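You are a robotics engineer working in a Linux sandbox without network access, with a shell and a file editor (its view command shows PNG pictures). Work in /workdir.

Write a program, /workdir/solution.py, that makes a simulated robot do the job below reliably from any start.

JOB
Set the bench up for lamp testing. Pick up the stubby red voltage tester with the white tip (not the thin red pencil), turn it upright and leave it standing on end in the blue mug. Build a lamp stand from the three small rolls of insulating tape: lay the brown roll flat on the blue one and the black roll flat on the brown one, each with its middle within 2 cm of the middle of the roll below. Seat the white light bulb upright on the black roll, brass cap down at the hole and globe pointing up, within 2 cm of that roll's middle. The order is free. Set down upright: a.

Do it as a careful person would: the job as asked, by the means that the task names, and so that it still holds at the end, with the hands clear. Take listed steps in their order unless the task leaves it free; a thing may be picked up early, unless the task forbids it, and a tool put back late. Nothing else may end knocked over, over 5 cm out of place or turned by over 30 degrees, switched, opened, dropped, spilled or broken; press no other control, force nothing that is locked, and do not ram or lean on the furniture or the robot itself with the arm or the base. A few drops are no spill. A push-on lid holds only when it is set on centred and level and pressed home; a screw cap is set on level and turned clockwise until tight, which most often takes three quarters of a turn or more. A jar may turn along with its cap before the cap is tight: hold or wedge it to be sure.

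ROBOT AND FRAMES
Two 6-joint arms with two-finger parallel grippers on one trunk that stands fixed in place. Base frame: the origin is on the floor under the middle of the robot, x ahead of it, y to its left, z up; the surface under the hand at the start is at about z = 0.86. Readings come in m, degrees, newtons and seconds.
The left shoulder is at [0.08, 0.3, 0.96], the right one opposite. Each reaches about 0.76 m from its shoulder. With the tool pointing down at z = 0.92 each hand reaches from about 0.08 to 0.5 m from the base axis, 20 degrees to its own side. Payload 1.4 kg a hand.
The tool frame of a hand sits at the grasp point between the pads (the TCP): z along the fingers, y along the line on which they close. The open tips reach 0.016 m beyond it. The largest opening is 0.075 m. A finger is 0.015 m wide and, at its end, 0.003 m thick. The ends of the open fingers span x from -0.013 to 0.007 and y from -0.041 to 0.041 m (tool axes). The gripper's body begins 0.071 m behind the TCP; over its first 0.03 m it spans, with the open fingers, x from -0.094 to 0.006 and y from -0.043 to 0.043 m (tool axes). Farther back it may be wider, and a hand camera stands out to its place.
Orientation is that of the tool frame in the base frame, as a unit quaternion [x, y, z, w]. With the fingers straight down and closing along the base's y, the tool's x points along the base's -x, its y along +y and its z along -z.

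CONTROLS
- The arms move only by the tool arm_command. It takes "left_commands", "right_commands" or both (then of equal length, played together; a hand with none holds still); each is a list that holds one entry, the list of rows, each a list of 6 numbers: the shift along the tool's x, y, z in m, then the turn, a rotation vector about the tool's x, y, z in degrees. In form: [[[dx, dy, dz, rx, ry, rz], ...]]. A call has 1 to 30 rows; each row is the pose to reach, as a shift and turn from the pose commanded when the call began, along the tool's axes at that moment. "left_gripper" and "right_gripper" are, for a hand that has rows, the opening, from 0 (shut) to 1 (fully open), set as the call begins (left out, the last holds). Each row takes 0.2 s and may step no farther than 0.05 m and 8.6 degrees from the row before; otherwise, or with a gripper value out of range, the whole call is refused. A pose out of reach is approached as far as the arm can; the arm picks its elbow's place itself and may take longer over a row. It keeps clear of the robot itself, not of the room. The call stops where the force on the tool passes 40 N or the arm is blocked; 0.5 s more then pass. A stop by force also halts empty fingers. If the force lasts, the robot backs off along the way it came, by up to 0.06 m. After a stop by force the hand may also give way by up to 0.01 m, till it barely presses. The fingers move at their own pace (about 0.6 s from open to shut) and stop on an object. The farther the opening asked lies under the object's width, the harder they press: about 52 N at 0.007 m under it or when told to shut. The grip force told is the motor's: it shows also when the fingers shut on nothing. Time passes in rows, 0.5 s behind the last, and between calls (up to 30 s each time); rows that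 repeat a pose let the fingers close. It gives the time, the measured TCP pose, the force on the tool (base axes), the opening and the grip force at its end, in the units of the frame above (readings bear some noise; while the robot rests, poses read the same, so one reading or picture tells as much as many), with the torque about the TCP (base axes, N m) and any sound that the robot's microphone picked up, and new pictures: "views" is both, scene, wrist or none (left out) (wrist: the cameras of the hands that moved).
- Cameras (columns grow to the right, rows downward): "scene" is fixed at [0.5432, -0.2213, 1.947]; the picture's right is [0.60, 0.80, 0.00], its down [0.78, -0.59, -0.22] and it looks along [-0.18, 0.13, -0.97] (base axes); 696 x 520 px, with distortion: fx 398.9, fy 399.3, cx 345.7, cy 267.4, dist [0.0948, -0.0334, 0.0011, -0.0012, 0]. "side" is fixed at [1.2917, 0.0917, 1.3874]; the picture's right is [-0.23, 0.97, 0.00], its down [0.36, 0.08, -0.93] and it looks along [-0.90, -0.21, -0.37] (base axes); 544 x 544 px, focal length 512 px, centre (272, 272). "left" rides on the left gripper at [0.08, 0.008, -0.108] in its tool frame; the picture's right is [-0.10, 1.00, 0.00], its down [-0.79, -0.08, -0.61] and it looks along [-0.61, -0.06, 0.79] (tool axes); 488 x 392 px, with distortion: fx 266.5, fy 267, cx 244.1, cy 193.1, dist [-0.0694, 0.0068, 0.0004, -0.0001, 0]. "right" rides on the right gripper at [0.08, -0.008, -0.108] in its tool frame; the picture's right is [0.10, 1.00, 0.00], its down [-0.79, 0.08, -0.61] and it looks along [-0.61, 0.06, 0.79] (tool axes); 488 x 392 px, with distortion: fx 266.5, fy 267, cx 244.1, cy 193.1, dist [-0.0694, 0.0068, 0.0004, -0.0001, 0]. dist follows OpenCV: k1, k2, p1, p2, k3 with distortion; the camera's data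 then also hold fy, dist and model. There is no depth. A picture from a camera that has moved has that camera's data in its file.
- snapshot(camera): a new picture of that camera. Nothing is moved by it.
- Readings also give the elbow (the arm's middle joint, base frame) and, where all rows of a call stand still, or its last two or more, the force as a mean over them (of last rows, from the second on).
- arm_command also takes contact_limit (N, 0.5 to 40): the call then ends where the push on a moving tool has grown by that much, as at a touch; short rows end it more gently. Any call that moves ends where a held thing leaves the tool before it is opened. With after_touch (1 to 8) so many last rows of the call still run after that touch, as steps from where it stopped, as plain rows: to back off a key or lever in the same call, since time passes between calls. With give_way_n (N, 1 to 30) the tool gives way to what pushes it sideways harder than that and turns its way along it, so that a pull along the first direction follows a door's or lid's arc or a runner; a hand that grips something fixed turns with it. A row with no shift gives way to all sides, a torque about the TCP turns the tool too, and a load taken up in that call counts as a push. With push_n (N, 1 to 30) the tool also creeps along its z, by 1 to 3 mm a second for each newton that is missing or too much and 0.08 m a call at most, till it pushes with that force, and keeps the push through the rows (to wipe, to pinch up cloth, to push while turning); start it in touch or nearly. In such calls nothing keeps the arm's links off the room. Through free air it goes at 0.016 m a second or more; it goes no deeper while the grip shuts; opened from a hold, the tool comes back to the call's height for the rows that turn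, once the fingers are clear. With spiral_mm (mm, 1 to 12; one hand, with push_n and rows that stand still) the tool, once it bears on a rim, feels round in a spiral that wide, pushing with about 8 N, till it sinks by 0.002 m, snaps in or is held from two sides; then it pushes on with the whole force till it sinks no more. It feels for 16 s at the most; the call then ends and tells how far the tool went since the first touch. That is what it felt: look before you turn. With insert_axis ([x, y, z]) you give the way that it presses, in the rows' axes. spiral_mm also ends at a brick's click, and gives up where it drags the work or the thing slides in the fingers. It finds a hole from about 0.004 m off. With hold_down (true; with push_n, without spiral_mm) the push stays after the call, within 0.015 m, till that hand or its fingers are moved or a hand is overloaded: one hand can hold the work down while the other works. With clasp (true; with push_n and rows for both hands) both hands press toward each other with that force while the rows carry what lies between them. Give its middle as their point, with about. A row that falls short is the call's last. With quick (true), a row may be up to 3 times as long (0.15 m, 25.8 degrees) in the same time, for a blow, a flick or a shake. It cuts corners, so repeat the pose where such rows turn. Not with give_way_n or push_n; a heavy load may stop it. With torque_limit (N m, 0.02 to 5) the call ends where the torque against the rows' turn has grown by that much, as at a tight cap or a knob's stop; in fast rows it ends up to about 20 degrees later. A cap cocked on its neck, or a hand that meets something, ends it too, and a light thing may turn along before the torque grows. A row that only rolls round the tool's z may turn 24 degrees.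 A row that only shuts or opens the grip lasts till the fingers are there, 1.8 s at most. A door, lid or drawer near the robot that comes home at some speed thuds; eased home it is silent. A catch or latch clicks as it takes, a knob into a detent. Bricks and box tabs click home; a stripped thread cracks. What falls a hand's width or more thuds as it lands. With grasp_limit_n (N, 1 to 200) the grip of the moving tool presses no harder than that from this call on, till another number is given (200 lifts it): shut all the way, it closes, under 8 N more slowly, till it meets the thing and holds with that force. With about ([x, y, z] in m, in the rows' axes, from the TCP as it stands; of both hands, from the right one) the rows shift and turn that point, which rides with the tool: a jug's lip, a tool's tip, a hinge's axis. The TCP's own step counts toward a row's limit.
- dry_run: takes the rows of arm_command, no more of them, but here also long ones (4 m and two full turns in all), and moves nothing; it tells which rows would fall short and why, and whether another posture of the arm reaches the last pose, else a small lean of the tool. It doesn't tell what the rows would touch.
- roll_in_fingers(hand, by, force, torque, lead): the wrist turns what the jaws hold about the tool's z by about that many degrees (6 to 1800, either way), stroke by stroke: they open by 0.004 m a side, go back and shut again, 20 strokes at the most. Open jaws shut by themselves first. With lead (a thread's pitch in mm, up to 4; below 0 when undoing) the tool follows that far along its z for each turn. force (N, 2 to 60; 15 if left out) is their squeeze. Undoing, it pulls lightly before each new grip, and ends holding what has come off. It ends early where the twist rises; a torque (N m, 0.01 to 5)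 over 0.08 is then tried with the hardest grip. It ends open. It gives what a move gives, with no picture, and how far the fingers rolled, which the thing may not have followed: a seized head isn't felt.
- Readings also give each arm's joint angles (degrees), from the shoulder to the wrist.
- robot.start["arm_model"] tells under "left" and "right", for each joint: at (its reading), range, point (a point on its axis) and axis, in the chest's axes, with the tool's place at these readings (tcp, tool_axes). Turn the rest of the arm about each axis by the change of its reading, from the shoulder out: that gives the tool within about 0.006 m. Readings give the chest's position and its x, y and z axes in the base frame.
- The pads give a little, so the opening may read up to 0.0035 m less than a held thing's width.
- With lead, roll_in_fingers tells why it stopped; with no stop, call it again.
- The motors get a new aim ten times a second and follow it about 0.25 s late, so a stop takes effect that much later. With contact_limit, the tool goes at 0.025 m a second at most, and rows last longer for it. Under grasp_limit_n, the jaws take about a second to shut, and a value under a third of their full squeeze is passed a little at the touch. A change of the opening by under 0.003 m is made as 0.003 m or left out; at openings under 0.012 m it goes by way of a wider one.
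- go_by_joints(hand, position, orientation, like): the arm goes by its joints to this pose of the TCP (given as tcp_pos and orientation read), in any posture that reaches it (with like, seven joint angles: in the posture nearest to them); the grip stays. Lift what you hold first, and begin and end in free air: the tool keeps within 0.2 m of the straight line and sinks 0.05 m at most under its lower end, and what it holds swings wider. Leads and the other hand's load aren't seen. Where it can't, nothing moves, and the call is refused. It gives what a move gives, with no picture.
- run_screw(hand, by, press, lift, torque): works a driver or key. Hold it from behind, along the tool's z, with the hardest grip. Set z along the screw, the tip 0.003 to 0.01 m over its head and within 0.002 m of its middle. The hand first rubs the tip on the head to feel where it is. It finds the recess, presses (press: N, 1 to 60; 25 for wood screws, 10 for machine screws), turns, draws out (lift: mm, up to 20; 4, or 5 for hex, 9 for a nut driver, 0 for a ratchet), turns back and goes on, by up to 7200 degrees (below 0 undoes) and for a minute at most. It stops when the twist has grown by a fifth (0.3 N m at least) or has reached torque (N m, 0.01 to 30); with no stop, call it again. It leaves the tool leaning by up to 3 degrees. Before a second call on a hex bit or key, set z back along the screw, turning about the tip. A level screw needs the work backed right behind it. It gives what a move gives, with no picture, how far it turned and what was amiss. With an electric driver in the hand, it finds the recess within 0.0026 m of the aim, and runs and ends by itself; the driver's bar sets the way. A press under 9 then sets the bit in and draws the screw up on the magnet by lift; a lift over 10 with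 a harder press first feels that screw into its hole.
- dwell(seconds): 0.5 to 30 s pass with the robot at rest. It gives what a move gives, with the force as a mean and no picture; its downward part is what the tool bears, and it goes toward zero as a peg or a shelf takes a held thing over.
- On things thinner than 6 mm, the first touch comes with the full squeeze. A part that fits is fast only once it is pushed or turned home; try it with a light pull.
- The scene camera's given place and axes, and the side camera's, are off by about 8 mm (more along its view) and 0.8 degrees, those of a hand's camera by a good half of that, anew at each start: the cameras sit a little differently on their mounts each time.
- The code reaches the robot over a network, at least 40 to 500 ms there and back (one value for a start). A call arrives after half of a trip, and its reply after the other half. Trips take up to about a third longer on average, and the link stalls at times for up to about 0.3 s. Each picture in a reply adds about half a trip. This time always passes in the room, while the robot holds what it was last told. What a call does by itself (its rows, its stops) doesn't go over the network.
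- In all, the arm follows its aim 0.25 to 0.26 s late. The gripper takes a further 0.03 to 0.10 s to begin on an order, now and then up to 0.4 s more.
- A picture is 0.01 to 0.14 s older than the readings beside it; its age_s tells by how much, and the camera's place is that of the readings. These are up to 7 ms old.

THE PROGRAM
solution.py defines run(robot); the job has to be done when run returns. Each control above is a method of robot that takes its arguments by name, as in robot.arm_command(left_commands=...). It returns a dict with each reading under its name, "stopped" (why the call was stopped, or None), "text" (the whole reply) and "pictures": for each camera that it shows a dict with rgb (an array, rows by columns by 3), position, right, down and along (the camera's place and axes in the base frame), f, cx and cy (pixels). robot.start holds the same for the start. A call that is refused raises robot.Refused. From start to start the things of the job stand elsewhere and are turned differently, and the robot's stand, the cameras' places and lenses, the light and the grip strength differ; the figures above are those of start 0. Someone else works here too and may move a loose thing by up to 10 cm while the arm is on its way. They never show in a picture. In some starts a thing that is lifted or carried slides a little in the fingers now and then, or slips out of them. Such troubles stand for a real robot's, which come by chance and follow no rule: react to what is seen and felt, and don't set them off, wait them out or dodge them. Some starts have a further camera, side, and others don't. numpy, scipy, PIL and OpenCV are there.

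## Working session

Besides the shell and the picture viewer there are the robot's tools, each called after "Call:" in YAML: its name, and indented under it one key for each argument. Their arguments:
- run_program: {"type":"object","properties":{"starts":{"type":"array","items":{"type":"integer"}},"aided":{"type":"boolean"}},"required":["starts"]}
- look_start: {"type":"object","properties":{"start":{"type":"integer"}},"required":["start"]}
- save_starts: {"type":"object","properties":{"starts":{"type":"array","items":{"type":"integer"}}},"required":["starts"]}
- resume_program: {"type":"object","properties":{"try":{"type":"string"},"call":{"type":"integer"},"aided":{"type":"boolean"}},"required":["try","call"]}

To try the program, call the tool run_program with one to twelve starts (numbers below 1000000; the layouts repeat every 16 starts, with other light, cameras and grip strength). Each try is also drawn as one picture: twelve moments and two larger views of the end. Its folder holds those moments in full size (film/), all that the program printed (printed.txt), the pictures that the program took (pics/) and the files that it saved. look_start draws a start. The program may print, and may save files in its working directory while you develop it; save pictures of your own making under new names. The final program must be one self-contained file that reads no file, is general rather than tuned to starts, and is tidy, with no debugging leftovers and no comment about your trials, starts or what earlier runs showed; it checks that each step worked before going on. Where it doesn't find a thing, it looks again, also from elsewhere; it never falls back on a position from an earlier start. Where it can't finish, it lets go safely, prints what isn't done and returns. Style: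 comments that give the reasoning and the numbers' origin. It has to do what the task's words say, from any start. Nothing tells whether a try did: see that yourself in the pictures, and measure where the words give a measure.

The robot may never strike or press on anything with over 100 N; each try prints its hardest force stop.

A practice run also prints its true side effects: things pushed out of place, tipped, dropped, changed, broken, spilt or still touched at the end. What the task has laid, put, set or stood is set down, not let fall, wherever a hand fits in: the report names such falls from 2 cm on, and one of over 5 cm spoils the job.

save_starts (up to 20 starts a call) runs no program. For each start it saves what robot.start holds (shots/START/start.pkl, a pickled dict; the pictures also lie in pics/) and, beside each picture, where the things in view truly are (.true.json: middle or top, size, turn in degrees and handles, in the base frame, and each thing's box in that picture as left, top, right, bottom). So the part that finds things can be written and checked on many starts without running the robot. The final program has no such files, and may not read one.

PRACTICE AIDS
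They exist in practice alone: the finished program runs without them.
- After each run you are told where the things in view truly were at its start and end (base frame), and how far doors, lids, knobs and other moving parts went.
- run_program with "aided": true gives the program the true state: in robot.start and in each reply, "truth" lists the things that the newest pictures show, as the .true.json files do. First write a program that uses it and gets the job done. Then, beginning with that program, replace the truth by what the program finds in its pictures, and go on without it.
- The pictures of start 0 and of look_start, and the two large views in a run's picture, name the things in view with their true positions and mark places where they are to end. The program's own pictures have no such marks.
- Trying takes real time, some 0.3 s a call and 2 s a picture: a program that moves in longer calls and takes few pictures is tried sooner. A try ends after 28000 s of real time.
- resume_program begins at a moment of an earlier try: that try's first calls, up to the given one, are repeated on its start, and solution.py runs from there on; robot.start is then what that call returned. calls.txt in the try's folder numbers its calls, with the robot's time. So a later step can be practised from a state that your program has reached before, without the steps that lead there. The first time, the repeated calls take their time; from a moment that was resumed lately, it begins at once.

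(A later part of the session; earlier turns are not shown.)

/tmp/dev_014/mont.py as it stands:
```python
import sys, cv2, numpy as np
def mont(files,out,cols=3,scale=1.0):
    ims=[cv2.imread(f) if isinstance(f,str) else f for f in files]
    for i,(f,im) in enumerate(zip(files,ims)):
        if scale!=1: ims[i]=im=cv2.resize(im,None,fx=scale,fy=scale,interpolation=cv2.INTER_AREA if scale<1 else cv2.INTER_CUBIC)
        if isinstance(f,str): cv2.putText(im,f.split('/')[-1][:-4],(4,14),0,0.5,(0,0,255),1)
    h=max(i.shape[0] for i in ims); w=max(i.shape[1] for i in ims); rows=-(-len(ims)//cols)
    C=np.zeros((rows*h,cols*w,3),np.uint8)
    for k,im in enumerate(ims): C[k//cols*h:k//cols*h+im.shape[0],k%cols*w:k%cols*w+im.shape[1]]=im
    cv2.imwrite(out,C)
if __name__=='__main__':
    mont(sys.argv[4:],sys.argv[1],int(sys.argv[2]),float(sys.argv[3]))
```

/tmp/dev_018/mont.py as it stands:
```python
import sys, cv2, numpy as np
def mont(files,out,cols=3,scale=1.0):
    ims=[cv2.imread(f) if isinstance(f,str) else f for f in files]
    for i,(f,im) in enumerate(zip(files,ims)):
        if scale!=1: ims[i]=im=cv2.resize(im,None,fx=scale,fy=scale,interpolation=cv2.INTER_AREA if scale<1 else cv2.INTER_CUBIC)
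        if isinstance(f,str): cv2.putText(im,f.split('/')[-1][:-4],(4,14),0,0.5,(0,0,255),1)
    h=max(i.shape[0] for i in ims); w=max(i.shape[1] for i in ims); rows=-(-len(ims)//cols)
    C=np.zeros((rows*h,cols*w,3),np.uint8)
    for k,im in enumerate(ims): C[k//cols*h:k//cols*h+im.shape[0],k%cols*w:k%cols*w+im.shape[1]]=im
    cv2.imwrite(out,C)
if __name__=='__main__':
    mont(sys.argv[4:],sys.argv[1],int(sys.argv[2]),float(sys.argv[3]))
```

View /workdir/v/a.png

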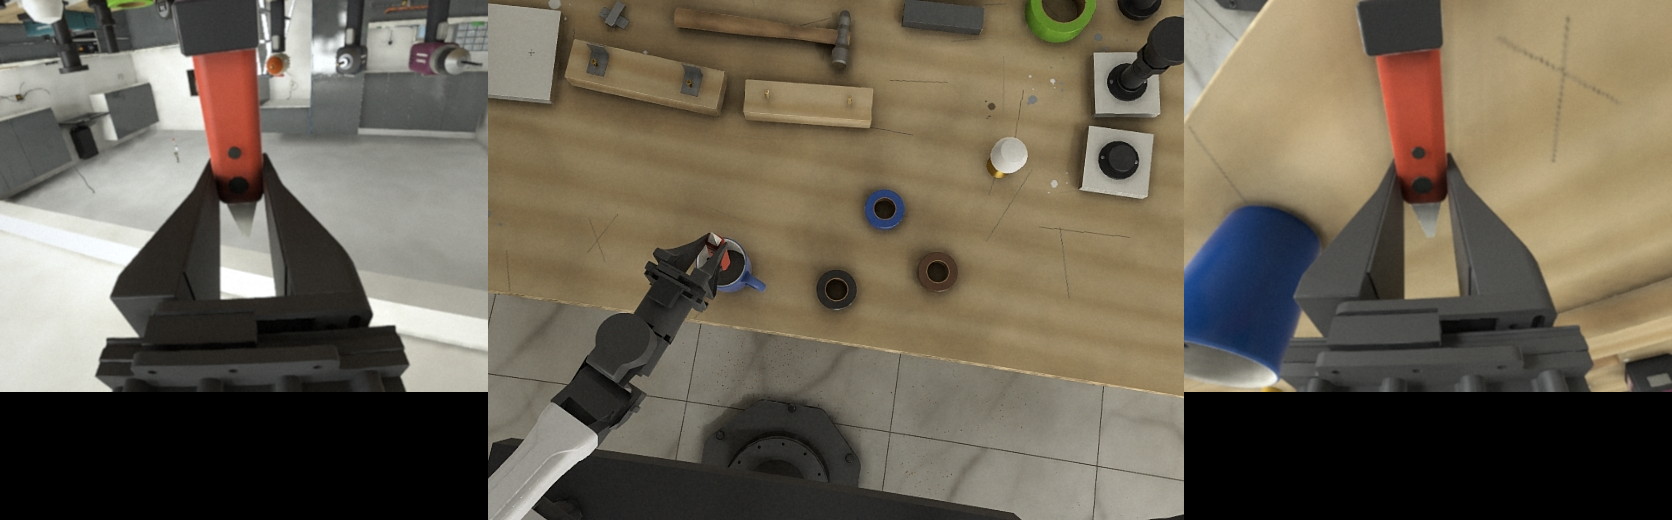

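```bash
cd /workdir; cat dev/t_replay.py dev/debug.py dev/t_entry.py dev/build.sh; cat dev/p3_hand.py
```

```text
from lib import *
import types
D=pickle.load(open('/tmp/looks.pkl','rb')); st=pickle.load(open(sorted(glob.glob('/workdir/shots/*/start.pkl'))[0],'rb'))
ARMS={n:Arm(st,n) for n in('left','right')}
class H:
    def __init__(s,name,o):
        s.arm=ARMS[name]; s.o=o; s.e=np.zeros(6); s.doubt=np.diag([o['s0']]*3+[math.radians(3)]*3)**2; s.at=None; s.load=None
    def frame(s):
        r=s.reading; head=s.arm.head_to(r.p)
        return about(2,head)@about(1,-s.o['follow']*wrist_angles(r.R,head)[0])
    def J(s,point):
        F=s.frame(); lever=point-s.reading.apply(-s.o['piv']*Arm.WRIST_TO_TCP)
        return np.block([[np.eye(3),np.cross(F.T,lever).T],[np.zeros((3,3)),F]])
    @property
    def pose(s):
        d=s.J(s.reading.p)@s.e; return Pose(s.reading.p+d[:3],turn(d[3:])@s.reading.R)
    def grow(s):
        if s.at:
            mv=np.linalg.norm(s.reading.p-s.at.p); tn=np.linalg.norm(turn_vector(s.reading.R@s.at.R.T)); a,b=s.o['qs'],s.o['qt']
            s.doubt=s.doubt+np.diag([a*min(0.002+0.025*mv+0.008*tn,0.008)]*3+[b*min(0.005+0.03*mv+0.03*tn,0.04)]*3)**2
        s.at=s.reading
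def replay(o):
    entry=[]; far=[]; near=[]; tilts=[]
    for run,L in D.items():
        hs={n:H(n,o) for n in ARMS}; b=Bench(None,list(hs.values())); last={}; prev=None
        for s in L:
            h=hs[s['hand']]; name=s['name']; log={n:Pose(*p) for n,p in s['things'].items()}; fresh=set()
            for n,p in log.items():
                if n not in last or np.linalg.norm(last[n].p-p.p)>0.008: b.things[n]=p; fresh.add(n)
            last=log
            for x in hs.values(): x.load=None
            h.load=s['load']; h.reading=Pose(*s['reading']); mv=np.linalg.norm(h.reading.p-h.at.p) if h.at else None; h.grow()
            if name=='mug' and s['load']=='tester' and prev==('mug',s['hand']) and s['tester'] and 0.945<s['tester'][0][2]<0.975:
                t=s['tester']; ax=level(t[1])*abs(math.cos(math.radians(t[2])))+UP*math.sin(math.radians(t[2]))
                err=(b.things['mug'].p-(h.pose@Pose(*s['hold'])).apply([0,0,0.03]))-(s['mug']-0.047*UP-(t[0]-0.0445*ax))
                entry.append((run,1000*about(2,-h.arm.head_to(h.reading.p))@err))
            prev=(name,s['hand'])
            if name not in s['seen']: continue
            seen={n:h.pose@Pose(*p) for n,p in s['seen'].items()}
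            if mv is not None and name not in fresh:
                miss=1000*about(2,-h.arm.head_to(h.reading.p))@(middle(SHAPES[name],seen[name])-middle(SHAPES[name],b.things[name]))
                (far if mv>0.15 else near if mv>0.04 else []).append(miss)
                if mv>0.04 and name in ROLLS: tilts.append(angle_between(seen[name].R[:,2],UP))
            step=np.zeros(6)
            for n,pose in seen.items():
                sh=SHAPES[n]; c=middle(sh,pose); miss=middle(sh,b.things[n])-c; J=h.J(c); dist=np.linalg.norm(c-h.pose.p)
                tilt=np.cross(pose.R@b.at_rest(n,pose).R.T@UP,UP)
                for rows,val,er in [(J[3:5],tilt[:2],math.radians(sh.tilt_error+5*dist)),(J[2:3],miss[2:],0.002+0.02*dist),(J[:2],miss[:2],0.002+0.02*dist)]:
                    su=val-rows@step; W=np.linalg.inv(rows@h.doubt@rows.T+er**2*np.eye(len(rows)))
                    if su@W@su<3.2**2: K=h.doubt@rows.T@W; step,h.doubt=step+K@su,h.doubt-K@rows@h.doubt
            h.e=h.e+step; pose=h.pose@Pose(*s['seen'][name]); rest=b.at_rest(name,pose); rise=middle(SHAPES[name],rest)[2]-middle(SHAPES[name],pose)[2]
            if abs(rise)<0.012: h.e[2]+=rise; pose=rest
            b.things[name]=pose
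    E=np.array([e for _,e in entry]); rms=lambda a:np.sqrt((np.clip(np.array(a),-25,25)**2).mean(0))
    print(o,'entry',len(E),rms(E),'max %.1f'%np.hypot(*E.T[:2]).max(),'far',rms(far),'near',rms(near),'tilt %.2f'%rms(tilts))
    return entry
if __name__=='__main__':
    base=dict(follow=0,piv=0,qs=1,qt=1,s0=0.015)
    for ch in [{},dict(follow=1),dict(piv=1),dict(follow=1,piv=1),dict(follow=1,piv=1.4),dict(follow=1,piv=1,qt=0.5),dict(follow=1,piv=1,qt=0.5,qs=0.6),dict(follow=1,piv=1,qt=0.3,qs=0.6),dict(follow=1,piv=1.4,qt=0.5,qs=0.6)]: replay({**base,**ch})


# ---- development only
import time as _t, pickle as _pk, traceback as _tb
np.set_printoptions(precision=1, suppress=True, linewidth=200)
_LOG=[]; _IMS=[]; _S={'n':0,'t':0,'truth':{}}; _SHOTS=[]
def _log(*a): _LOG.append(f"[{_S['n']} {_S['t']:.0f}] "+' '.join(str(x) for x in a))
def _mm(v): return np.round(1000*np.asarray(v),1)
class _Proxy:
    def __init__(s,r): s._r=r; s.start=r.start; s.Refused=r.Refused; s._truth(r.start)
    def _truth(s,rep):
        for t in rep.get('truth') or []:
            n=t['name']
            if n.startswith(('roll of ins','lamp')) or n in('mug','voltage pen'):
                k=(n,tuple(np.round(np.array(t['centre'])/0.004)))
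                if k not in _S['truth']: _S['truth'][k]=1; _log('      TRUTH',n[:7],t['centre'],'yaw',t.get('yaw'),'tilt',t.get('tilt'),t.get('foot_top_z'))
    def __getattr__(s,n):
        f=getattr(s._r,n)
        def g(**k):
            rep=f(**k); _S['n']+=1; _S['t']=rep.get('time',_S['t']); s._truth(rep)
            if rep.get('stopped'): _log('STOPPED',rep['stopped'],'|','')
            for line in rep.get('text','').split('\n'):
                if 'sound' in line.lower() or 'heard' in line.lower(): _log('SOUND',line[:200])
            _S['rep']=rep
            return rep
        return g
def _overlay(picture,items,label):
    im=np.ascontiguousarray(np.asarray(picture.data['rgb'])[:,:,::-1]).copy()
    for name,pose,col in items:
        for _,_,uv,_ in outline(picture,SHAPES[name].parts,pose,5):
            for q in uv: cv2.circle(im,(int(round(np.clip(q[0],-99,999))),int(round(np.clip(q[1],-99,999)))),1,col,-1)
    im=im[::-1,::-1].copy() if im.shape[1]<500 else im
    im=cv2.resize(im,(366,294),interpolation=cv2.INTER_AREA); cv2.putText(im,f"{_S['n']} "+label,(3,14),0,0.5,(0,0,255),2); _IMS.append(im)
def _wrap(cls,name,after=None,before=None):
    f=getattr(cls,name)
    def g(*a,**k):
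        if before: before(*a,**k)
        r=f(*a,**k)
        if after: after(r,*a,**k)
        return r
    setattr(cls,name,g)
def _items(b,h): return [(n,h.pose@h.hold if n==h.load else p,(0,255,255) if n==h.load else (0,255,0)) for n,p in b.things.items() if (n==h.load or h.picture().depth(p.p)>0.05)]
def _keep(b,h,tag,name):
    _SHOTS.append(dict(n=_S['n'],tag=tag,name=name,hand=h.name,shot={**h.shot,'rgb':cv2.imencode('.png',np.asarray(h.shot['rgb']))[1]},pose=(h.pose.p,h.pose.R),mount=(h.mount.p,h.mount.R),width=h.width,load=h.load,hold=(h.hold.p,h.hold.R) if h.hold else None,things={n:(p.p,p.R) for n,p in b.things.items()}))
def _look(r,b,h,name,*a,**k):
    _log('look',name,'moved',None if r is None else round(1000*r,1),'at',_mm(b.things[name].p),'rel',_mm((h.pose.inverse()@b.things[name]).p),'shift',_mm(h.pose.p-h.reading.p),'twist',np.degrees(h.error[3:]),'scores',_S.pop('sc',''))
    _overlay(b.view(h),_items(b,h),name); _keep(b,h,'look',name)
_wrap(Bench,'look_at',_look,lambda *a,**k:_S.pop('sc',''))
_wrap(Bench,'sight',lambda r,b,h,p,n,**k:_S.__setitem__('sc',_S.get('sc','')+f' {n[:3]}:{r[1]:.2f}'))
_wrap(Bench,'find',lambda r,b,p,n,*a:_S.__setitem__('sc',_S.get('sc','')+f' WIDE-{n[:3]}:{r[1]:.2f}'))
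def _insp(r,b,h,pile):
    name=pile[0]; _log('inspect',name,'off',*[_mm(b.things[a].p-b.things[c].p) for a,c in zip(pile,pile[1:])],'tilt %.1f'%angle_between(b.things[name].R[:,2],UP),'scores',_S.pop('sc','')); _overlay(b.view(h),_items(b,h),'inspect'); _keep(b,h,'inspect',name)
_wrap(Bench,'inspect',_insp,lambda *a:_S.pop('sc',''))
def _hold(r,b,h):
    r=h.hold is not _S.pop('oldhold')
    g=h.hold.inverse(); _log('hold',h.load,r,'pad in thing',_mm(g.apply(PAD)),'lean %.1f'%angle_between(g.R[:,2],-UP),'side %.1f'%math.degrees(math.asin(h.hold.R[1,2])),'w %.1f'%(1000*h.width)); _keep(b,h,'hold',h.load)
    if not r or _S.get('held')!=h.load: _overlay(b.view(h),_items(b,h),'hold '+str(r))
    _S['held']=h.load
_wrap(Bench,'check_hold',_hold,lambda b,h:_S.__setitem__('oldhold',h.hold))
def _near(r,pic,shape,guesses,span,*a):
    if span==0.01 and len(guesses)==1: _S['sc']=_S.get('sc','')+f' {shape.colour[:3]}:{r[1]:.2f}'
_search=search
def search(*a,**k):
    r=_search(*a,**k); _near(r,*a); return r
def _surv(r,b,reach=None):
    _log('survey',reach,[n[:3] for n in r],_S.pop('sc',''),*([] if reach else [f'{n[:3]}{_mm(p.p)}' for n,p in b.things.items()]))
    if reach is None: _overlay(b.scene,[(n,p,(0,255,0)) for n,p in b.things.items()],'survey')
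_wrap(Bench,'survey',_surv,lambda *a,**k:_S.pop('sc',''))
def _force(h): return _S['rep'].get(h.name+'_wrist_force')
_wrap(Hand,'settle',lambda r,h,g,**k:_log('  settle calls',_S['n']-_S['n0'],'miss',_mm(g.p-h.pose.p),'rot',np.degrees(turn_vector(g.R@h.pose.R.T)),'lag',_mm(h.lag),'F',_force(h)),lambda *a,**k:_S.__setitem__('n0',_S['n']))
_wrap(Hand,'grip',lambda r,h,w,**k:_log('  grip',w,'->',round(1000*h.width,1),'N',_S['rep'].get(h.name+'_gripper_force'),'F',_force(h)))
_wrap(Job,'travel',lambda r,j,h,g:_log('  travel',h.name,_mm(g.p),h.arm.polar(g)[3:],'spare',round(1000*h.spare_reach(g)),'miss',_mm(g.p-h.pose.p)))
_wrap(Job,'release',None,lambda j,h:_log('  release',h.load,'foot',_mm((h.pose@h.hold).p),'F',_force(h)))
_wrap(Job,'transfer',None,lambda j,h,n,g,aside:_log('=====',n,'aside' if aside else ''))
_wrap(Job,'begin',lambda r,j:_log('mounts',*[(_mm(h.mount.p-nominal_mount(h.name).p),round(float(h.mount_score),2)) for h in j.hands]))
_wrap(Job,'let_go',None,lambda j:(_log(_tb.format_exc()),print(_tb.format_exc()[-900:])))
_wrap(Trouble,'__init__',None,lambda t,m:_log('TROUBLE',m))
_wrap(Planner,'plan',lambda p,pl,n,*a,**k:_log('plan',n,p and (p.hand.name,'cost %.1f'%p.cost,p.hand.arm.polar(pl.bench.things[n]@p.grasp)[3:],'stop',p.stop and (_mm(middle(SHAPES[n],p.stop)),round(heading(p.stop.R[:,2]))))))
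_wrap(Bench,'update',None,lambda b,pic,n,p:n in b.things and apart(b.things[n].p,p.p)>0.008 and _log('update',n,_mm(p.p-b.things[n].p)))
_run=run
def run(robot):
    t=_t.time()
    try: _run(_Proxy(robot))
    except Exception: _log(_tb.format_exc()); print(_tb.format_exc()[-600:])
    finally:
        _log('real %.0f s cpu %.0f s'%(_t.time()-t,_t.process_time())); open('log.txt','w').write('\n'.join(_LOG)+'\n'); _pk.dump(_SHOTS,open('shots.pkl','wb'))
        for k in range(0,len(_IMS),20):
            ims=_IMS[k:k+20]; ims+=[np.zeros_like(ims[0])]*(-len(ims)%4)
            cv2.imwrite(f'dbg{k//20}.jpg',np.vstack([np.hstack(ims[i:i+4]) for i in range(0,len(ims),4)]))
import re,glob,math,sys,numpy as np
pat=sys.argv[1] if len(sys.argv)>1 else '0[12][0-9]'
rows=[]
for f in sorted(glob.glob(f'/workdir/runs/{pat}_*/log.txt')):
    if int(f.split('/')[-2][:3])<14: continue
    mug=None; last=None; looks=[]; trav=None
    for l in open(f,errors='ignore'):
        m=re.search(r'TRUTH (\w+).*?\[(.*?)\] yaw (\S+) tilt (\S+)',l)
        if m and m[1] in('mug','voltage'):
            c=np.array(eval(m[2])); yaw=math.radians(float(m[3])); tilt=math.radians(float(m[4]))
            if m[1]=='mug': mug=c[:2]-0.019*np.array([math.cos(yaw),math.sin(yaw)])
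            else: last=(c,np.array([math.cos(yaw)*abs(math.cos(tilt)),math.sin(yaw)*abs(math.cos(tilt)),math.sin(tilt)]))
        if 'look mug' in l:
            rel=np.array([float(x) for x in re.search(r'rel \[(.*?)\]',l)[1].split()])
            if last and 0.945<last[0][2]<0.975 and abs(last[1][2])>0.9:
                p=last[0]+last[1]*np.sign(last[1][2])*(0.025-0.0745); off=1000*(p[:2]-mug)
                h=mug-np.array([0.08,0.3]); h/=np.linalg.norm(h)
                rows.append((f.split('/')[-2],off@h-3,off@[-h[1],h[0]],np.linalg.norm(looks[-1]),looks[-1],re.search(r'mug:(\S+)',prev)[1]))
            looks.append(rel); prev=l
for r in sorted(rows,key=lambda r:-math.hypot(r[1],r[2]))[:14]: print(r[0],'out %.0f side %.0f dist %.0f'%r[1:4],r[4],r[5])
a=np.array([r[1:3] for r in rows]); print(len(a),'mean',a.mean(0).round(1),'sd',a.std(0).round(1))
cd /workdir/dev
if [ "$1" = final ]; then cat p[0-9]_*.py > ../solution.py; else cat p[0-9]_*.py debug.py > ../solution.py; fi
python -c "import ast;ast.parse(open('../solution.py').read())" && wc -l ../solution.py


# ----------------------------------------------------------------------------- a hand

class Trouble(Exception):
    """A step did not go as planned. The bench is then surveyed anew and the step begun again."""


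OPEN = 0.075                               # the largest opening
PAD = np.array([-0.002, 0.0, 0.006])       # the middle of the fingers' last 2 cm, in the tool frame
# Friction makes each joint trail its command by about these degrees: half the play that its reading
# shows between a slow move there and back. The shoulder also sags a little under the arm's weight.
TRAIL = np.array([0.15, 0.55, 0.2, 0.2, 0.22, 0.22])
SAG = np.array([0.0, 0.2, 0.0, 0.0, 0.0, 0.0])
FINGER_BALLS = 6                           # so many of the first balls below may come down to the bench


def hand_balls(width):
    """Balls (x, y, z, radius) in the tool frame that enclose fingers, body, camera and wrist."""
    y = width / 2
    paired = [(-0.001, y + 0.002, 0.008, 0.008), (-0.008, y + 0.004, -0.012, 0.014),
              (-0.014, y + 0.006, -0.036, 0.02), (-0.01, y + 0.015, -0.063, 0.02),
              (-0.046, y + 0.011, -0.052, 0.022), (-0.082, y + 0.017, -0.058, 0.02),
              (-0.025, 0.035, -0.1, 0.033), (-0.065, 0.035, -0.1, 0.033), (0.083, 0.012, -0.117, 0.022)]
    single = [(0.04, 0.0, -0.135, 0.025), (-0.044, 0.0, -0.16, 0.045)]
    return np.array([(x, side * y, z, r) for x, y, z, r in paired for side in (-1, 1)] + single)


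def placed(balls, pose):
    """Balls of a frame, in the frame in which that has this pose."""
    return np.c_[pose.apply(balls[:, :3]), balls[:, 3]]


class Hand:
    """One arm with its gripper and camera. Its poses are those in the bench's frame, which is
    the base frame as the scene camera sees it. The motors' readings are off from that by an
    `error`, which each look at known things brings up to date."""

    def __init__(self, robot, name):
        self.robot, self.name = robot, name
        self.arm = Arm(robot.start, name)
        self.shot, self.wood = robot.start["pictures"][name], None
        self.mount, self.mount_score, self.gallery = nominal_mount(name), 0.0, [self.shot]
        self.load, self.hold = None, None        # the held thing's name and its pose in the tool frame
        self.note(robot.start)
        self.error = np.zeros(6)                 # a shift, and a twist in radians about the wrist
        # Its covariance: readings and scene camera together are off by some 15 mm and 3 degrees.
        self.doubt, self.doubt_at = np.diag([0.015] * 3 + [math.radians(3)] * 3) ** 2, self.reading
        self.stand_still()
        # Swung aside and drawn in, the arm hides nothing of the bench from the scene camera.
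        self.parking = self.arm.from_polar([65 if name == "left" else -65, 0.3, TABLE + 0.16, 15, 0, 0])

    def note(self, reply):
        """Takes this hand's readings from a reply."""
        self.reading = Pose(reply[self.name + "_tcp_pos"],
                            Rotation.from_quat(reply[self.name + "_orientation"]).as_matrix())
        self.width, self.angles = reply[self.name + "_gripper_width"], reply[self.name + "_joint angles"]

    def stand_still(self):
        """Takes the pose as read for the one commanded."""
        self.aim = self.reading        # the pose last commanded, from which rows count
        self.wish = self.reading       # the same before friction was allowed for
        self.lead = np.zeros(6)        # how far each joint's command is ahead of the wish
        self.lag = np.zeros(3)         # what the wish has to add to the goal, as settling found out

    def regain_aim(self):
        """After a call that ended early it is not known from which pose rows count, and a degree
        of that makes a centimetre across the bench. A move by joints to where the hand is sets it."""
        self.stand_still()
        with contextlib.suppress(self.robot.Refused):
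            self.note(self.robot.go_by_joints(hand=self.name, position=self.aim.p.tolist(), like=list(self.angles),
                                              orientation=Rotation.from_matrix(self.aim.R).as_quat().tolist()))

    def grow_doubt(self):
        """The errors change with the posture: by a few per cent of each move and turn. Being a few
        millimetres and degrees in any posture, they cannot change by much more than that."""
        moved = np.linalg.norm(self.reading.p - self.doubt_at.p)
        turned = np.linalg.norm(turn_vector(self.reading.R @ self.doubt_at.R.T))
        metres = min(0.002 + 0.025 * moved + 0.008 * turned, 0.008)
        radians = min(0.005 + 0.03 * moved + 0.03 * turned, 0.04)
        self.doubt, self.doubt_at = self.doubt + np.diag([metres] * 3 + [radians] * 3) ** 2, self.reading

    def twist_axes(self, pose):
        """The twist comes mostly from the wrist's joints, so it turns and pitches with the wrist."""
        head = self.arm.head_to(pose.apply(-Arm.WRIST_TO_TCP))
        return about(2, head) @ about(1, -wrist_angles(pose.R, head)[0])

    def with_error(self, pose, error):
        R = turn(self.twist_axes(pose) @ error[3:]) @ pose.R
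        return Pose(pose.p + error[:3] + (R - pose.R) @ Arm.WRIST_TO_TCP, R)

    @property
    def pose(self):
        return self.with_error(self.reading, self.error)

    def as_read(self, pose):
        """What the motors read when the hand is at this pose."""
        return self.with_error(pose, -self.error)

    def influence(self, point):
        """How a change of the error shifts and turns what the camera sees at this point: a 6 x 6 matrix."""
        axes, lever = self.twist_axes(self.reading), point - self.pose.apply(-Arm.WRIST_TO_TCP)
        return np.block([[np.eye(3), np.cross(axes.T, lever).T], [np.zeros((3, 3)), axes]])

    def correct(self, shift):
        self.error = self.error + np.r_[shift, np.zeros(3)]

    def slack(self, pose):
        return self.arm.slack(self.as_read(pose))

    def spare_reach(self, pose):
        return self.arm.joints(self.as_read(pose))[1]

    def within_reach(self, pose):
        """The pose, if need be tipped back about the bottom of its load, 3 degrees at a time. That
        adds reach, and takes the wrist's pitch off its stop."""
        pivot = pose.p.copy()
        if self.load:
            pivot[2] = (pose @ self.hold).apply(SHAPES[self.load].corners())[:, 2].min()
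        tip_back = Pose(pivot, turn(math.radians(3) * level(self.arm.head_to(pivot) - 90))) @ Pose(-pivot)
        for _ in range(15):
            q, spare = self.arm.joints(self.as_read(pose))
            if spare < 0.014 or q[3] > Arm.HIGH[3] - 4:
                pose = tip_back @ pose
        return pose

    def balls(self, pose, width=None):
        """Balls that enclose the hand at this pose, the motor of its swing joint and the forearm."""
        q = self.arm.joints(pose)[0]
        elbow, wrist, _ = self.arm.links(q)
        motor = pose.apply(-Arm.WRIST_TO_TCP - about(2, -q[5]) @ [0.055, 0.0, 0.0])
        arm = np.c_[np.vstack([motor, np.linspace(wrist, elbow, 5)]), [0.036] + [0.045] * 5]
        return np.vstack([placed(hand_balls(self.width if width is None else width), pose), arm])

    def command(self, path, **options):
        """One call through these poses, given as read. Raises Trouble if it ends early or the load is lost."""
        back = self.aim.inverse()
        rows = [[*(back @ pose).p.tolist(), *np.degrees(turn_vector((back @ pose).R)).tolist()] for pose in path]
        try:
            reply = self.robot.arm_command(**{self.name + "_commands": [rows]}, **options)
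        except self.robot.Refused as refusal:
            self.wish = self.aim
            raise Trouble(f"a move was refused: {refusal}") from refusal
        before, self.aim = self.width, path[-1]
        self.note(reply)
        stopped = reply["stopped"] or ("a pose was out of reach" if "out of reach" in reply["text"] else "")
        if stopped:
            self.regain_aim()
        if self.load and (self.width < 0.5 * before or "left the tool" in stopped):
            lost, self.load = self.load, None
            raise Trouble(f"the {lost} slipped out of the fingers")
        if stopped:
            raise Trouble(f"the {self.name} arm did not get there ({stopped})")
        return reply

    def move(self, *goals, step=0.025):
        """Goes through the goals. Each joint's command leads by its trail, on the side it turns to."""
        wishes = [self.wish]
        for goal in goals:
            wishes += self.arm.between(wishes[-1], self.as_read(goal).shifted(self.lag), step)
        angles, path = [self.arm.joints(wish)[0] for wish in wishes], []
        for before, q in zip(angles, angles[1:] + angles[-1:]):
            self.lead = np.clip(self.lead + 8 * (q - before), -TRAIL, TRAIL)      # it changes sides within 0.15 degrees
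            path.append(self.arm.links(np.clip(q + self.lead - SAG, Arm.LOW + 1, Arm.HIGH - 1))[2])
        self.wish = wishes[-1]
        for first in range(0, len(path), 30):        # a call takes 30 rows
            self.command(path[first:first + 30])

    def settle(self, goal, height=(-0.002, 0.002), tries=4):
        """Goes slowly to the goal, then adds what is still missing to the wish, till the hand is
        within 1.2 mm along the jaws, 2.5 mm across them and in the given range of height. The
        addition is capped, so that the soft arm presses only lightly on whatever stops it early."""
        jaws = unit(goal.R[:, 1] * [1, 1, 0])
        axes = np.array([jaws, np.cross(UP, jaws), UP])
        low, high = np.array([[-0.0012, -0.0025, height[0]], [0.0012, 0.0025, height[1]]])
        self.move(goal, step=0.007)
        for _ in range(tries):
            off = axes @ (self.pose.p - goal.p)
            off *= (off < low) | (off > high)
            if not off.any():
                break
            self.lag = np.clip(self.lag - off @ axes, -0.018, 0.018)
            self.move(goal, step=0.003)

    def grip(self, width, **options):
        """Sets the opening. Three rows at rest cover the 0.6 s that the fingers take."""
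        self.command([self.aim] * 3, **{self.name + "_gripper": width / OPEN}, **options)

    def shoot(self):
        """Takes a new picture. The first ones with open fingers also serve to measure the camera's
        mount, till the fingertips fit well."""
        self.shot = self.command([self.aim], views="wrist")["pictures"][self.name]
        self.grow_doubt()
        if self.mount_score < 0.65 and self.width > OPEN - 0.002 and len(self.gallery) < 5:
            self.gallery.append(self.shot)
            mount, score = measure_mount(self.name, self.gallery, OPEN)
            if score > max(self.mount_score, 0.35):
                self.mount, self.mount_score = mount, score

    def picture(self):
        """The last picture, without the parts that the hand itself covers."""
        picture = Picture(self.shot, self.pose @ self.mount, self.wood, shade=0.9)
        self.wood = picture.wood
        for part in finger_parts(self.width) + [GRIPPER_BODY]:
            picture.block(self.pose.apply(part))
        return picture
```

```bash
cd /workdir; cat dev/p1_geom.py; cat dev/t_plan.py; for r in runs/019_* runs/021_*; do echo $r $(grep -a "look mug" $r/log.txt 2>/dev/null | head -3 | sed 's/.*rel \(\[[^]]*\]\).*scores/\1/' | tr '\n' '|'); done
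```

```text
"""Sets the bench up for lamp testing: stands the voltage tester in the mug, stacks the brown and
the black roll on the blue one, and seats the bulb on top.

Seeing. Each thing is a small solid model whose outline is fitted to the colour edges of a picture,
which gives its pose without any depth. The scene camera finds the things and sets the frame in
which they are noted. The arms' readings are off by millimetres and degrees, so a hand aligns itself
by its own camera before every grip and every setting down.

Planning. For each step the grips of both arms are ranked by reach and by the room that they leave.
If no one grip can both take a thing and set it down, the thing is laid down between two grips.

Checking. A hand looks after every short move near a thing, measures how its load sits in the
fingers, and measures each new layer of the pile. Whatever goes wrong raises Trouble: the load is
then put back, the bench is surveyed anew and the step is begun again.

Lengths are in metres and angles in degrees, unless they are said to be radians.
"""

import contextlib
import itertools
import math
from dataclasses import dataclass

import cv2
import numpy as np
from scipy.spatial.distance import cdist
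from scipy.spatial.transform import Rotation

# ----------------------------------------------------------------------------- geometry

UP = np.array([0.0, 0.0, 1.0])
TABLE = 0.86                                 # height of the bench top, from the job's description
POINT_DOWN = np.diag([-1.0, 1.0, -1.0])      # the tool's axes with the fingers straight down


def unit(v):
    return v / np.linalg.norm(v, axis=-1, keepdims=True)


def turn(vector):
    """Rotation matrix of a rotation vector in radians."""
    return cv2.Rodrigues(np.asarray(vector, float))[0]


def turn_vector(matrix):
    """Rotation vector in radians of a rotation matrix."""
    return Rotation.from_matrix(matrix).as_rotvec()


def about(axis, degrees):
    """Rotation about the x, y or z axis (0, 1, 2)."""
    return turn(np.eye(3)[axis] * math.radians(degrees))


def swing_onto(a, b):
    """The smallest rotation that takes unit vector a to unit vector b."""
    axis = np.cross(a, b)
    sine = np.linalg.norm(axis)
    return turn(axis / sine * math.atan2(sine, a @ b)) if sine > 1e-9 else np.eye(3)


def heading(v):
    """The direction of a vector seen from above: 0 is ahead and 90 to the left."""
    return math.degrees(math.atan2(v[1], v[0]))


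def level(degrees):
    """Horizontal unit vector with the given heading."""
    return np.array([math.cos(math.radians(degrees)), math.sin(math.radians(degrees)), 0.0])


def angle_between(a, b):
    return math.degrees(math.acos(np.clip(a @ b, -1.0, 1.0)))


def apart(a, b):
    """Horizontal distance."""
    return math.hypot(a[0] - b[0], a[1] - b[1])


class Pose:
    """A place p and the axes R (columns) of a frame."""

    def __init__(self, p, R=np.eye(3)):
        self.p, self.R = np.array(p, float), np.array(R, float)

    def __matmul__(self, other):
        return Pose(self.p + self.R @ other.p, self.R @ other.R)

    def inverse(self):
        return Pose(-self.R.T @ self.p, self.R.T)

    def apply(self, points):
        return np.asarray(points) @ self.R.T + self.p

    def shifted(self, shift):
        return Pose(self.p + shift, self.R)


def tool_axes(head, tilt, swing=0.0, roll=0.0):
    """Fingers leaning `tilt` degrees from straight down toward `head`, then swung to the
    left of that and rolled about themselves: the order of the arm's own wrist joints."""
    return about(2, head) @ about(1, -tilt) @ about(0, swing) @ POINT_DOWN @ about(2, roll)


def wrist_angles(R, head):
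    """Tilt, swing and roll that give the axes R in tool_axes(head, ...)."""
    R = about(2, -head) @ R
    x, z = R[:, 0], R[:, 2]
    tilt = math.atan2(z[0], -z[2])
    x0 = np.array([-math.cos(tilt), 0.0, -math.sin(tilt)])
    roll = math.atan2(x @ np.cross(z, x0), x @ x0)
    return np.degrees([tilt, math.asin(np.clip(z[1], -1.0, 1.0)), roll])


class Arm:
    """Closed-form kinematics. The lengths are those between the axes in start["arm_model"]."""

    UPPER, FORE, FORE_KINK = 0.264, 0.2522, 13.76
    SHOULDER_OUT, WRIST_DROP, WRIST_TO_TCP = 0.02, 0.074, np.array([0.044, 0.0, 0.1663])
    # The joints' ranges that both arms have in that model, with the swing counted from its middle.
    LOW, HIGH = np.array([[-145, -88, 2, -88, -88, -118], [145, 118, 175, 88, 88, 118]])

    def __init__(self, start, name):
        chest, model = np.array(start["chest position"]), start["arm_model"][name]
        self.foot = chest + [*model["point"][0][:2], 0.0]      # on the first axis, at shoulder height

    def head_to(self, point):
        return heading(point - self.foot)

    def joints(self, pose):
        """The six joint angles for a pose: heading, shoulder, elbow, and the wrist's pitch, swing
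        and roll. Also how many metres the arm is short of full stretch; the angles always keep
        5 mm of that, since a straight elbow cannot be steered."""
        centre = pose.p - pose.R @ self.WRIST_TO_TCP
        head = self.head_to(centre)
        tilt, swing, roll = wrist_angles(pose.R, head)
        out = apart(centre, self.foot) - self.SHOULDER_OUT - self.WRIST_DROP * math.sin(math.radians(tilt))
        rise = centre[2] - self.foot[2] + self.WRIST_DROP * math.cos(math.radians(tilt))
        a, b, span = self.UPPER, self.FORE, math.hypot(out, rise)
        bend = math.acos(max(-1.0, (min(span, a + b - 0.005) ** 2 - a * a - b * b) / (2 * a * b)))
        shoulder = math.degrees(math.atan2(out, rise) - math.atan2(b * math.sin(bend), a + b * math.cos(bend)))
        elbow = math.degrees(bend) + self.FORE_KINK
        return np.array([head, shoulder, elbow, 180.0 - tilt - shoulder - elbow, swing, roll]), a + b - span

    def links(self, q):
        """The elbow's place, the wrist's place and the tool's pose at these joint angles."""
        def link(length, from_up):
            return length * (math.sin(math.radians(from_up)) * level(q[0]) + math.cos(math.radians(from_up)) * UP)

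        elbow = self.foot + link(self.SHOULDER_OUT, 90) + link(self.UPPER, q[1])
        wrist = elbow + link(self.FORE, q[1] + q[2] - self.FORE_KINK)
        R = tool_axes(q[0], 180.0 - q[1:4].sum(), q[4], q[5])
        return elbow, wrist, Pose(wrist + link(self.WRIST_DROP, q[1:4].sum()) + R @ self.WRIST_TO_TCP, R)

    def slack(self, pose):
        """The room in degrees to the nearest joint limit, negative out of reach. Two millimetres
        short of full stretch count as one degree."""
        q, spare = self.joints(pose)
        return min(500 * spare, (q - self.LOW).min(), (self.HIGH - q).min())

    def polar(self, pose):
        """A pose as heading, distance and height from the arm's first axis, tilt, swing and roll."""
        head = self.head_to(pose.p)
        return np.array([head, apart(pose.p, self.foot), pose.p[2], *wrist_angles(pose.R, head)])

    def from_polar(self, c):
        return Pose([*(self.foot + c[1] * level(c[0]))[:2], c[2]], tool_axes(c[0], *c[3:]))

    def between(self, a, b, step=0.025, step_degrees=6.0):
        """Poses from a (left out) to b. Blending in polar coordinates round the arm's first
        axis keeps the way within reach, and never rolls the wrist through its stop. The steps
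        leave room for the friction lead under a row's limits of 0.05 m and 8.6 degrees."""
        ca, cb = self.polar(a), self.polar(b)
        d = cb - ca
        length = math.hypot(math.radians(d[0]) * max(ca[1], cb[1]), d[1], d[2])
        angle = abs(d[0]) + np.linalg.norm(d[3:])
        n = max(1, math.ceil(max(length / step, angle / step_degrees)))
        return [self.from_polar(ca + d * i / n) for i in range(1, n + 1)]
from lib import *
class R: pass
for s in map(int,sys.argv[1:]):
    st=pickle.load(open(f'/workdir/shots/{s}/start.pkl','rb')); T={}
    for f in sorted(glob.glob(f'/workdir/shots/{s}/pics/*.true.json')):
        th=json.load(open(f))['things']
        if sum(t['name'].startswith('roll') for t in th)==3: T.update(truths(th))
        else: T.update({k:v for k,v in truths(th).items() if 'roll' not in k})
    r=R(); r.start=st; job=Job(r); B=job.bench; B.scene=Picture(st['pictures']['scene']); B.bare=cv2.medianBlur(B.scene.colours['wood'],5)*B.scene.clear
    off=search(B.scene,SHAPES['mug'],[true_pose('mug',T['mug'])],0.03,[.02,.02,.0005,.1,.1,.1])[0].p-true_pose('mug',T['mug']).p; off[2]=0
    B.scene.pose=B.scene.pose.shifted(-off)
    for n,t in T.items(): B.things[n]=true_pose(n,t)
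    B.things['mug'].R=about(2,T['mug']['yaw']); out=[]
    for n in ('tester','tester','brown roll','black roll','bulb'):
        if job.is_done(n): continue
        t=time.time(); p=job.planner.plan(n,job.hands); h=p and p.hand
        if n!='bulb' and job.planner.is_crowded(n,p):
            q=job.planner.plan('bulb',job.hands,True); out.append(f"ASIDE {q.hand.name} c{q.cost:.1f} {1000*B.things['bulb'].p[:2]}>{1000*q.stop.p[:2]}"); B.things['bulb']=q.stop; p=job.planner.plan(n,job.hands); h=p and p.hand
        if p is None: out.append(f'{n} NONE'); continue
        g=B.things[n]@p.grasp; c,tool=job.planner.placing(h,n,p.grasp.inverse(),p.stop)
        f=lambda q:','.join('%.0f'%v for v in h.arm.polar(q)[3:])
        out.append(f"{n[:3]} {h.name[0]} {time.time()-t:.0f}s sp{1000*h.spare_reach(g):.0f}/{1000*h.spare_reach(tool.shifted(hover_height(n,p.stop))):.0f} c{p.cost:.1f} [{f(g)}]>[{f(tool)}] gap{1000*job.planner.gaps(h,tool,B.balls([n]),GRIPS[n].opening)[2:].min():.0f}"+(f" skew{math.degrees(math.asin(g.R[2,1])):.0f} STOP({middle(SHAPES[n],p.stop)[0]:.2f},{middle(SHAPES[n],p.stop)[1]:.2f},{heading(p.stop.R[:,2]):.0f}) {time.time()-t:.0f}s" if p.stop else ''))
        B.things[n]=p.stop or job.planner.goals(n)[0]
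    print(s,' | '.join(out))
runs/019_start1600
runs/019_start1617
runs/019_start1634
runs/019_start1651
runs/019_start1668
runs/019_start1685
runs/019_start1702
runs/019_start1719
runs/019_start1736
runs/019_start1753
runs/019_start1770
runs/019_start1787
runs/021_start1702 [ 25.3 -117.2 255. ] mug:0.74 bla:0.00|[128. 3.7 19. ] mug:0.29|
runs/021_start1770 [ 50.8 -122. 253.7] mug:0.70 blu:0.21 bla:0.00|[125.8 -0.8 36.5] mug:0.28|
runs/021_start201 [ 56.9 -97.5 220.7] mug:0.85 bla:0.00|[128.7 2. 34.3] mug:0.43|
runs/021_start202 [ 16.7 92.9 275.5] mug:0.69 blu:0.60 bro:0.50 bla:0.00|[133.1 1.6 39.7] mug:0.36|
runs/021_start203 [-108.5 74. 211.9] mug:0.82|[-94. 0. 83.8] mug:0.71 blu:0.97 bla:0.45|
runs/021_start204 [223.9 2.7 25.1] mug:0.00 WIDE-mug:0.00|[223.6 2.8 25. ] mug:0.00 WIDE-mug:0.00|[223.2 3.2 25. ] mug:0.00 WIDE-mug:0.00|
runs/021_start205 [ 45.7 -118.8 208.6] mug:0.98 bla:0.00|[119. 5.3 35.9] mug:0.56 blu:0.52 bla:0.00 bul:0.53|
runs/021_start206 [ 39.3 -120.3 239. ] mug:0.92 bla:0.00|[107.7 -2.1 59.7] mug:0.63 blu:0.00 bro:0.00 bla:0.00 bul:0.64|
runs/021_start207 [ 80.5 -74. 201.9] mug:0.67 bla:0.44|[122.7 3.3 25.3] mug:0.44|
runs/021_start210 [-94.3 64.7 192.7] mug:0.66|[-81.3 -2. 95.6] mug:0.77 blu:0.85 bla:0.37|
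```

```bash
cd /workdir; cat dev/lib.py; grep -a "" runs/021_start204/log.txt | sed -n '/^\[4[3-9] /p;/^\[11[7-9] /p;/^\[12[0-9] /p' | cut -c1-220; for r in runs/01[5-8]_*; do echo $r $(grep -a "look mug" $r/log.txt 2>/dev/null | head -1 | sed 's/.*rel \(\[[^]]*\]\).*scores/\1/' | cut -c1-40| tr '\n' '|'); done
```

```text
import glob,pickle,json,sys,os,time
_src=''.join(open(f).read() for f in sorted(glob.glob('/workdir/dev/p[0-9]_*.py')))
exec(compile(_src,'joined','exec'))
from mont import mont
np.set_printoptions(precision=1,suppress=True,linewidth=170)
def draw(im,picture,shape,pose,k=1,col=(0,255,0)):
    for c,P,uv,n in outline(picture,shape.parts,pose,4):
        for q in uv: cv2.circle(im,(int(round((q[0]+.5)*k-.5)),int(round((q[1]+.5)*k-.5))),0 if k<2 else 1,col,-1)
    if shape.core is not None:
        for q in picture.project(pose.apply(shape.core)): cv2.circle(im,(int(round((q[0]+.5)*k-.5)),int(round((q[1]+.5)*k-.5))),0 if k<2 else 1,(0,0,255),-1)
def crop(picture,shape,pose,size=200,label='',ext=0.065):
    c=picture.project(middle(shape,pose)); h=max(ext,shape.height*0.6)*picture.pixels_per_metre(middle(shape,pose)); k=size/2/h
    M=np.array([[k,0,size/2-k*c[0]],[0,k,size/2-k*c[1]]])
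    im=cv2.warpAffine(np.ascontiguousarray(picture.data['rgb'][:,:,::-1]),M,(size,size),flags=cv2.INTER_CUBIC)
    pts=[uv for _,_,uv,_ in colour_outline(picture,shape,pose,6/k)]
    if shape.core is not None and not is_glancing(picture,shape,pose): pts.append(picture.project(pose.apply(shape.core)))
    for q in np.vstack(pts)@M[:,:2].T+M[:,2]:
        if 0<=q[0]<size-1 and 0<=q[1]<size-1: im[int(round(q[1])):int(round(q[1]))+2,int(round(q[0])):int(round(q[0]))+2]=(0,255,0)
    if picture.rgb.shape[1]<500: im=im[::-1,::-1].copy()
    cv2.putText(im,label,(2,12),0,0.42,(0,0,255),1)
    return im
def rd(r,h): return Pose(r[h+'_tcp_pos'],Rotation.from_quat(r[h+'_orientation']).as_matrix())
def truths(T):
    out={}; rolls=['brown roll','blue roll','black roll']
    for t in T:
        n=t['name']
        if n.startswith('roll') and rolls: out[rolls.pop(0)]=t
        elif n=='voltage pen': out['tester']=t
        elif n=='mug': out['mug']=t
        elif n.startswith('lamp'): out['bulb']=t
    return out
def true_pose(n,t):
    c=np.array(t['centre'])
    if n=='tester': return lying(SHAPES[n],c[0],c[1],t['yaw'])
    if n=='mug': c=c-0.019*level(t['yaw'])
    return standing(c[0],c[1],t['foot_top_z'][0])
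def load_shots(run):
    out=pickle.load(open(f'/workdir/runs/{run}/shots.pkl','rb'))
    for s in out:
        s['run']=run; s['shot']['rgb']=cv2.imdecode(s['shot']['rgb'],cv2.IMREAD_COLOR); s['pose']=Pose(*s['pose']); s['mount']=Pose(*s['mount'])
        s['hold']=Pose(*s['hold']) if s['hold'] else None; s['things']={n:Pose(*p) for n,p in s['things'].items()}
    return out
def shot_picture(s,with_load=False):
    pic=Picture(s['shot'],s['pose']@s['mount'],shade=0.9)
    for part in finger_parts(s['width'])+[GRIPPER_BODY]: pic.block(s['pose'].apply(part))
    if with_load and s['load']:
        for c,_ in SHAPES[s['load']].parts: pic.block((s['pose']@s['hold']).apply(c))
    return pic
[43 87] look tester moved 0.0 at [413.2 329.3 870. ] rel [102.9  -0.4   8.5] shift [-1.6 18.4 -1.2] twist [-0.5 -2.1 -0.3] scores  tes:0.61 mug:0.29
[44 89]   grip 0.0 -> 23.2 N 40.7 F [7.9, -1.5, 1.5]
[45 91]       TRUTH voltage [0.474, 0.273, 0.891] yaw -32.0 tilt 2 [0.878, 0.904]
[46 92] hold tester True pad in thing [  1.3  -0.  104.5] lean 90.4 side -0.7 w 23.2
[47 92] survey 0.14 ['blu', 'bro', 'bla', 'mug', 'bul']  blu:0.96 bro:0.98 bla:0.94 gla:0.84 whi:0.92
[48 98]       TRUTH voltage [0.5, 0.101, 1.053] yaw -20.0 tilt 82 [0.977, 1.129]
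[48 98]   travel left [ 496.1  118.7 1088.6] [83.4  2.5 -1. ] spare 207 miss [ 1.5 -0.7  1.9]
[49 99] hold tester False pad in thing [  1.3  -0.  104.5] lean 90.4 side -0.7 w 23.2
[49 99] look mug moved None at [491.3 120.5 860. ] rel [223.9   2.7  25.1] shift [-5.7 18.2  6.4] twist [-0.5 -2.1 -0.3] scores  mug:0.00 WIDE-mug:0.00
[117 224] look tester moved 0.2 at [409.  327.9 870. ] rel [99.5  0.4 10.7] shift [ 2.  20.8 -0.7] twist [-0.7 -2.1  0.5] scores  tes:0.61 mug:0.38
[118 226]   grip 0.0 -> 23.2 N 40.9 F [-6.0, 0.7, -0.2]
[119 227]       TRUTH voltage [0.467, 0.27, 0.896] yaw -32.0 tilt 3 [0.883, 0.91]
[120 228]       TRUTH voltage [0.467, 0.269, 0.896] yaw -32.0 tilt 3 [0.883, 0.91]
[120 228] hold tester True pad in thing [  2.   -0.1 104.2] lean 90.4 side -0.2 w 23.2
[121 228] survey 0.14 ['blu', 'bro', 'bla', 'mug', 'bul']  blu:0.96 bro:0.98 bla:0.94 gla:0.83 whi:0.92
[122 232]       TRUTH voltage [0.474, 0.185, 1.027] yaw -13.0 tilt 52 [0.961, 1.093]
[122 232]   travel left [ 490.5  201.8 1058.4] [53.4  2.5 -0.5] spare 131 miss [2.  0.2 1.2]
[123 233] hold tester False pad in thing [  2.   -0.1 104.2] lean 90.4 side -0.2 w 23.2
[123 233] look mug moved None at [491.3 120.5 860. ] rel [145.8 -81.9 132.4] shift [ 0.6 20.2  4.6] twist [-0.7 -2.1  0.5] scores  mug:0.41 WIDE-mug:0.00
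[124 233] survey 0.14 ['blu', 'bro', 'bla', 'mug', 'bul']  blu:0.97 bro:0.97 bla:0.94 gla:0.83 whi:0.92
[125 236]       TRUTH voltage [0.496, 0.099, 1.053] yaw -25.0 tilt 82 [0.978, 1.129]
[125 236]   travel left [ 495.5  119.  1088.4] [83.4  2.5 -0.5] spare 209 miss [ 2.3 -1.2  1.4]
[127 239]       TRUTH voltage [0.498, 0.097, 1.047] yaw -27.0 tilt 82 [0.971, 1.123]
[127 239]   settle calls 2 miss [-0.2  0.6  7.6] rot [-0.6 -1.1  0.2] lag [ 2.4 -0.9  0. ] F [-3.1, 1.3, -3.0]
[128 240] hold tester False pad in thing [  2.   -0.1 104.2] lean 90.4 side -0.2 w 23.2
[129 240] survey 0.14 ['blu', 'bro', 'bla', 'bul']  blu:0.96 bro:0.97 bla:0.94 gla:0.46 WIDE-mug:0.00 whi:0.92
runs/015_start67 [ 28.6 -121.9 272.8] mug:0.77 bla:0.0|
runs/015_start70 [ 47.9 -122.6 225.5] mug:0.83 bla:0.0|
runs/016_start80 [ 81.9 -100. 168.4] mug:0.82 blu:0.7|
runs/016_start81 [ 88. -98.7 212.2] mug:0.67 bla:0.00|
runs/016_start83 [ 39.6 -115.8 243.1] mug:0.78 bla:0.0|
runs/016_start84 [ 80.6 -84.9 215.1] mug:0.80|
runs/016_start85 [ 39.2 -124. 209.5] mug:0.88 bla:0.0|
runs/016_start86 [ 26.4 -120.6 252.3] mug:0.76 bla:0.0|
runs/016_start87 [ 74.2 -111.2 214.6] mug:0.82 bla:0.0|
runs/016_start88 [ 52.5 -112.1 240.8] mug:0.75 bla:0.0|
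runs/016_start89 [ 46. -118.9 216.4] mug:0.85 bla:0.0|
runs/016_start90 [ 29. 80.4 255.8] mug:0.76 blu:0.39 b|
runs/016_start91 [ 65.9 -120.2 195.6] mug:0.84 bla:0.0|
runs/016_start98 [-72.5 -6.2 238.7] mug:0.76|
runs/017_start114 [-80.8 64. 222.2] mug:0.69|
runs/017_start130 [-94.7 61.5 193.8] mug:0.69|
runs/017_start81 [ 101.2 -123.2 200.6] mug:0.87 bla:0.0|
runs/017_start92 [141.8 -87.2 144.4] mug:0.55 WIDE-mug:0|
runs/017_start93 [ 12.1 77.1 248.1] mug:0.96 bla:0.46|
runs/017_start94 [ 52.3 -129. 210. ] mug:0.83 bla:0.0|
runs/017_start95 [ 89.6 -110.1 200.1] mug:0.77 bla:0.0|
runs/017_start97 [ 92.6 -90.2 220.9] mug:0.75 bla:0.00|
runs/018_start110 [ 46.9 -127.4 231.1] mug:0.92 bla:0.0|
runs/018_start112 [ 84.1 -101.8 166.4] mug:0.84|
runs/018_start126 [ 32.8 -132.5 232.9] mug:0.82 bla:0.0|
runs/018_start128 [ 83.5 -97.5 172.2] mug:0.85|
runs/018_start146 [-91.4 86. 202.3] mug:0.71|
runs/018_start162 [-95.7 62.1 195.6] mug:0.69|
```

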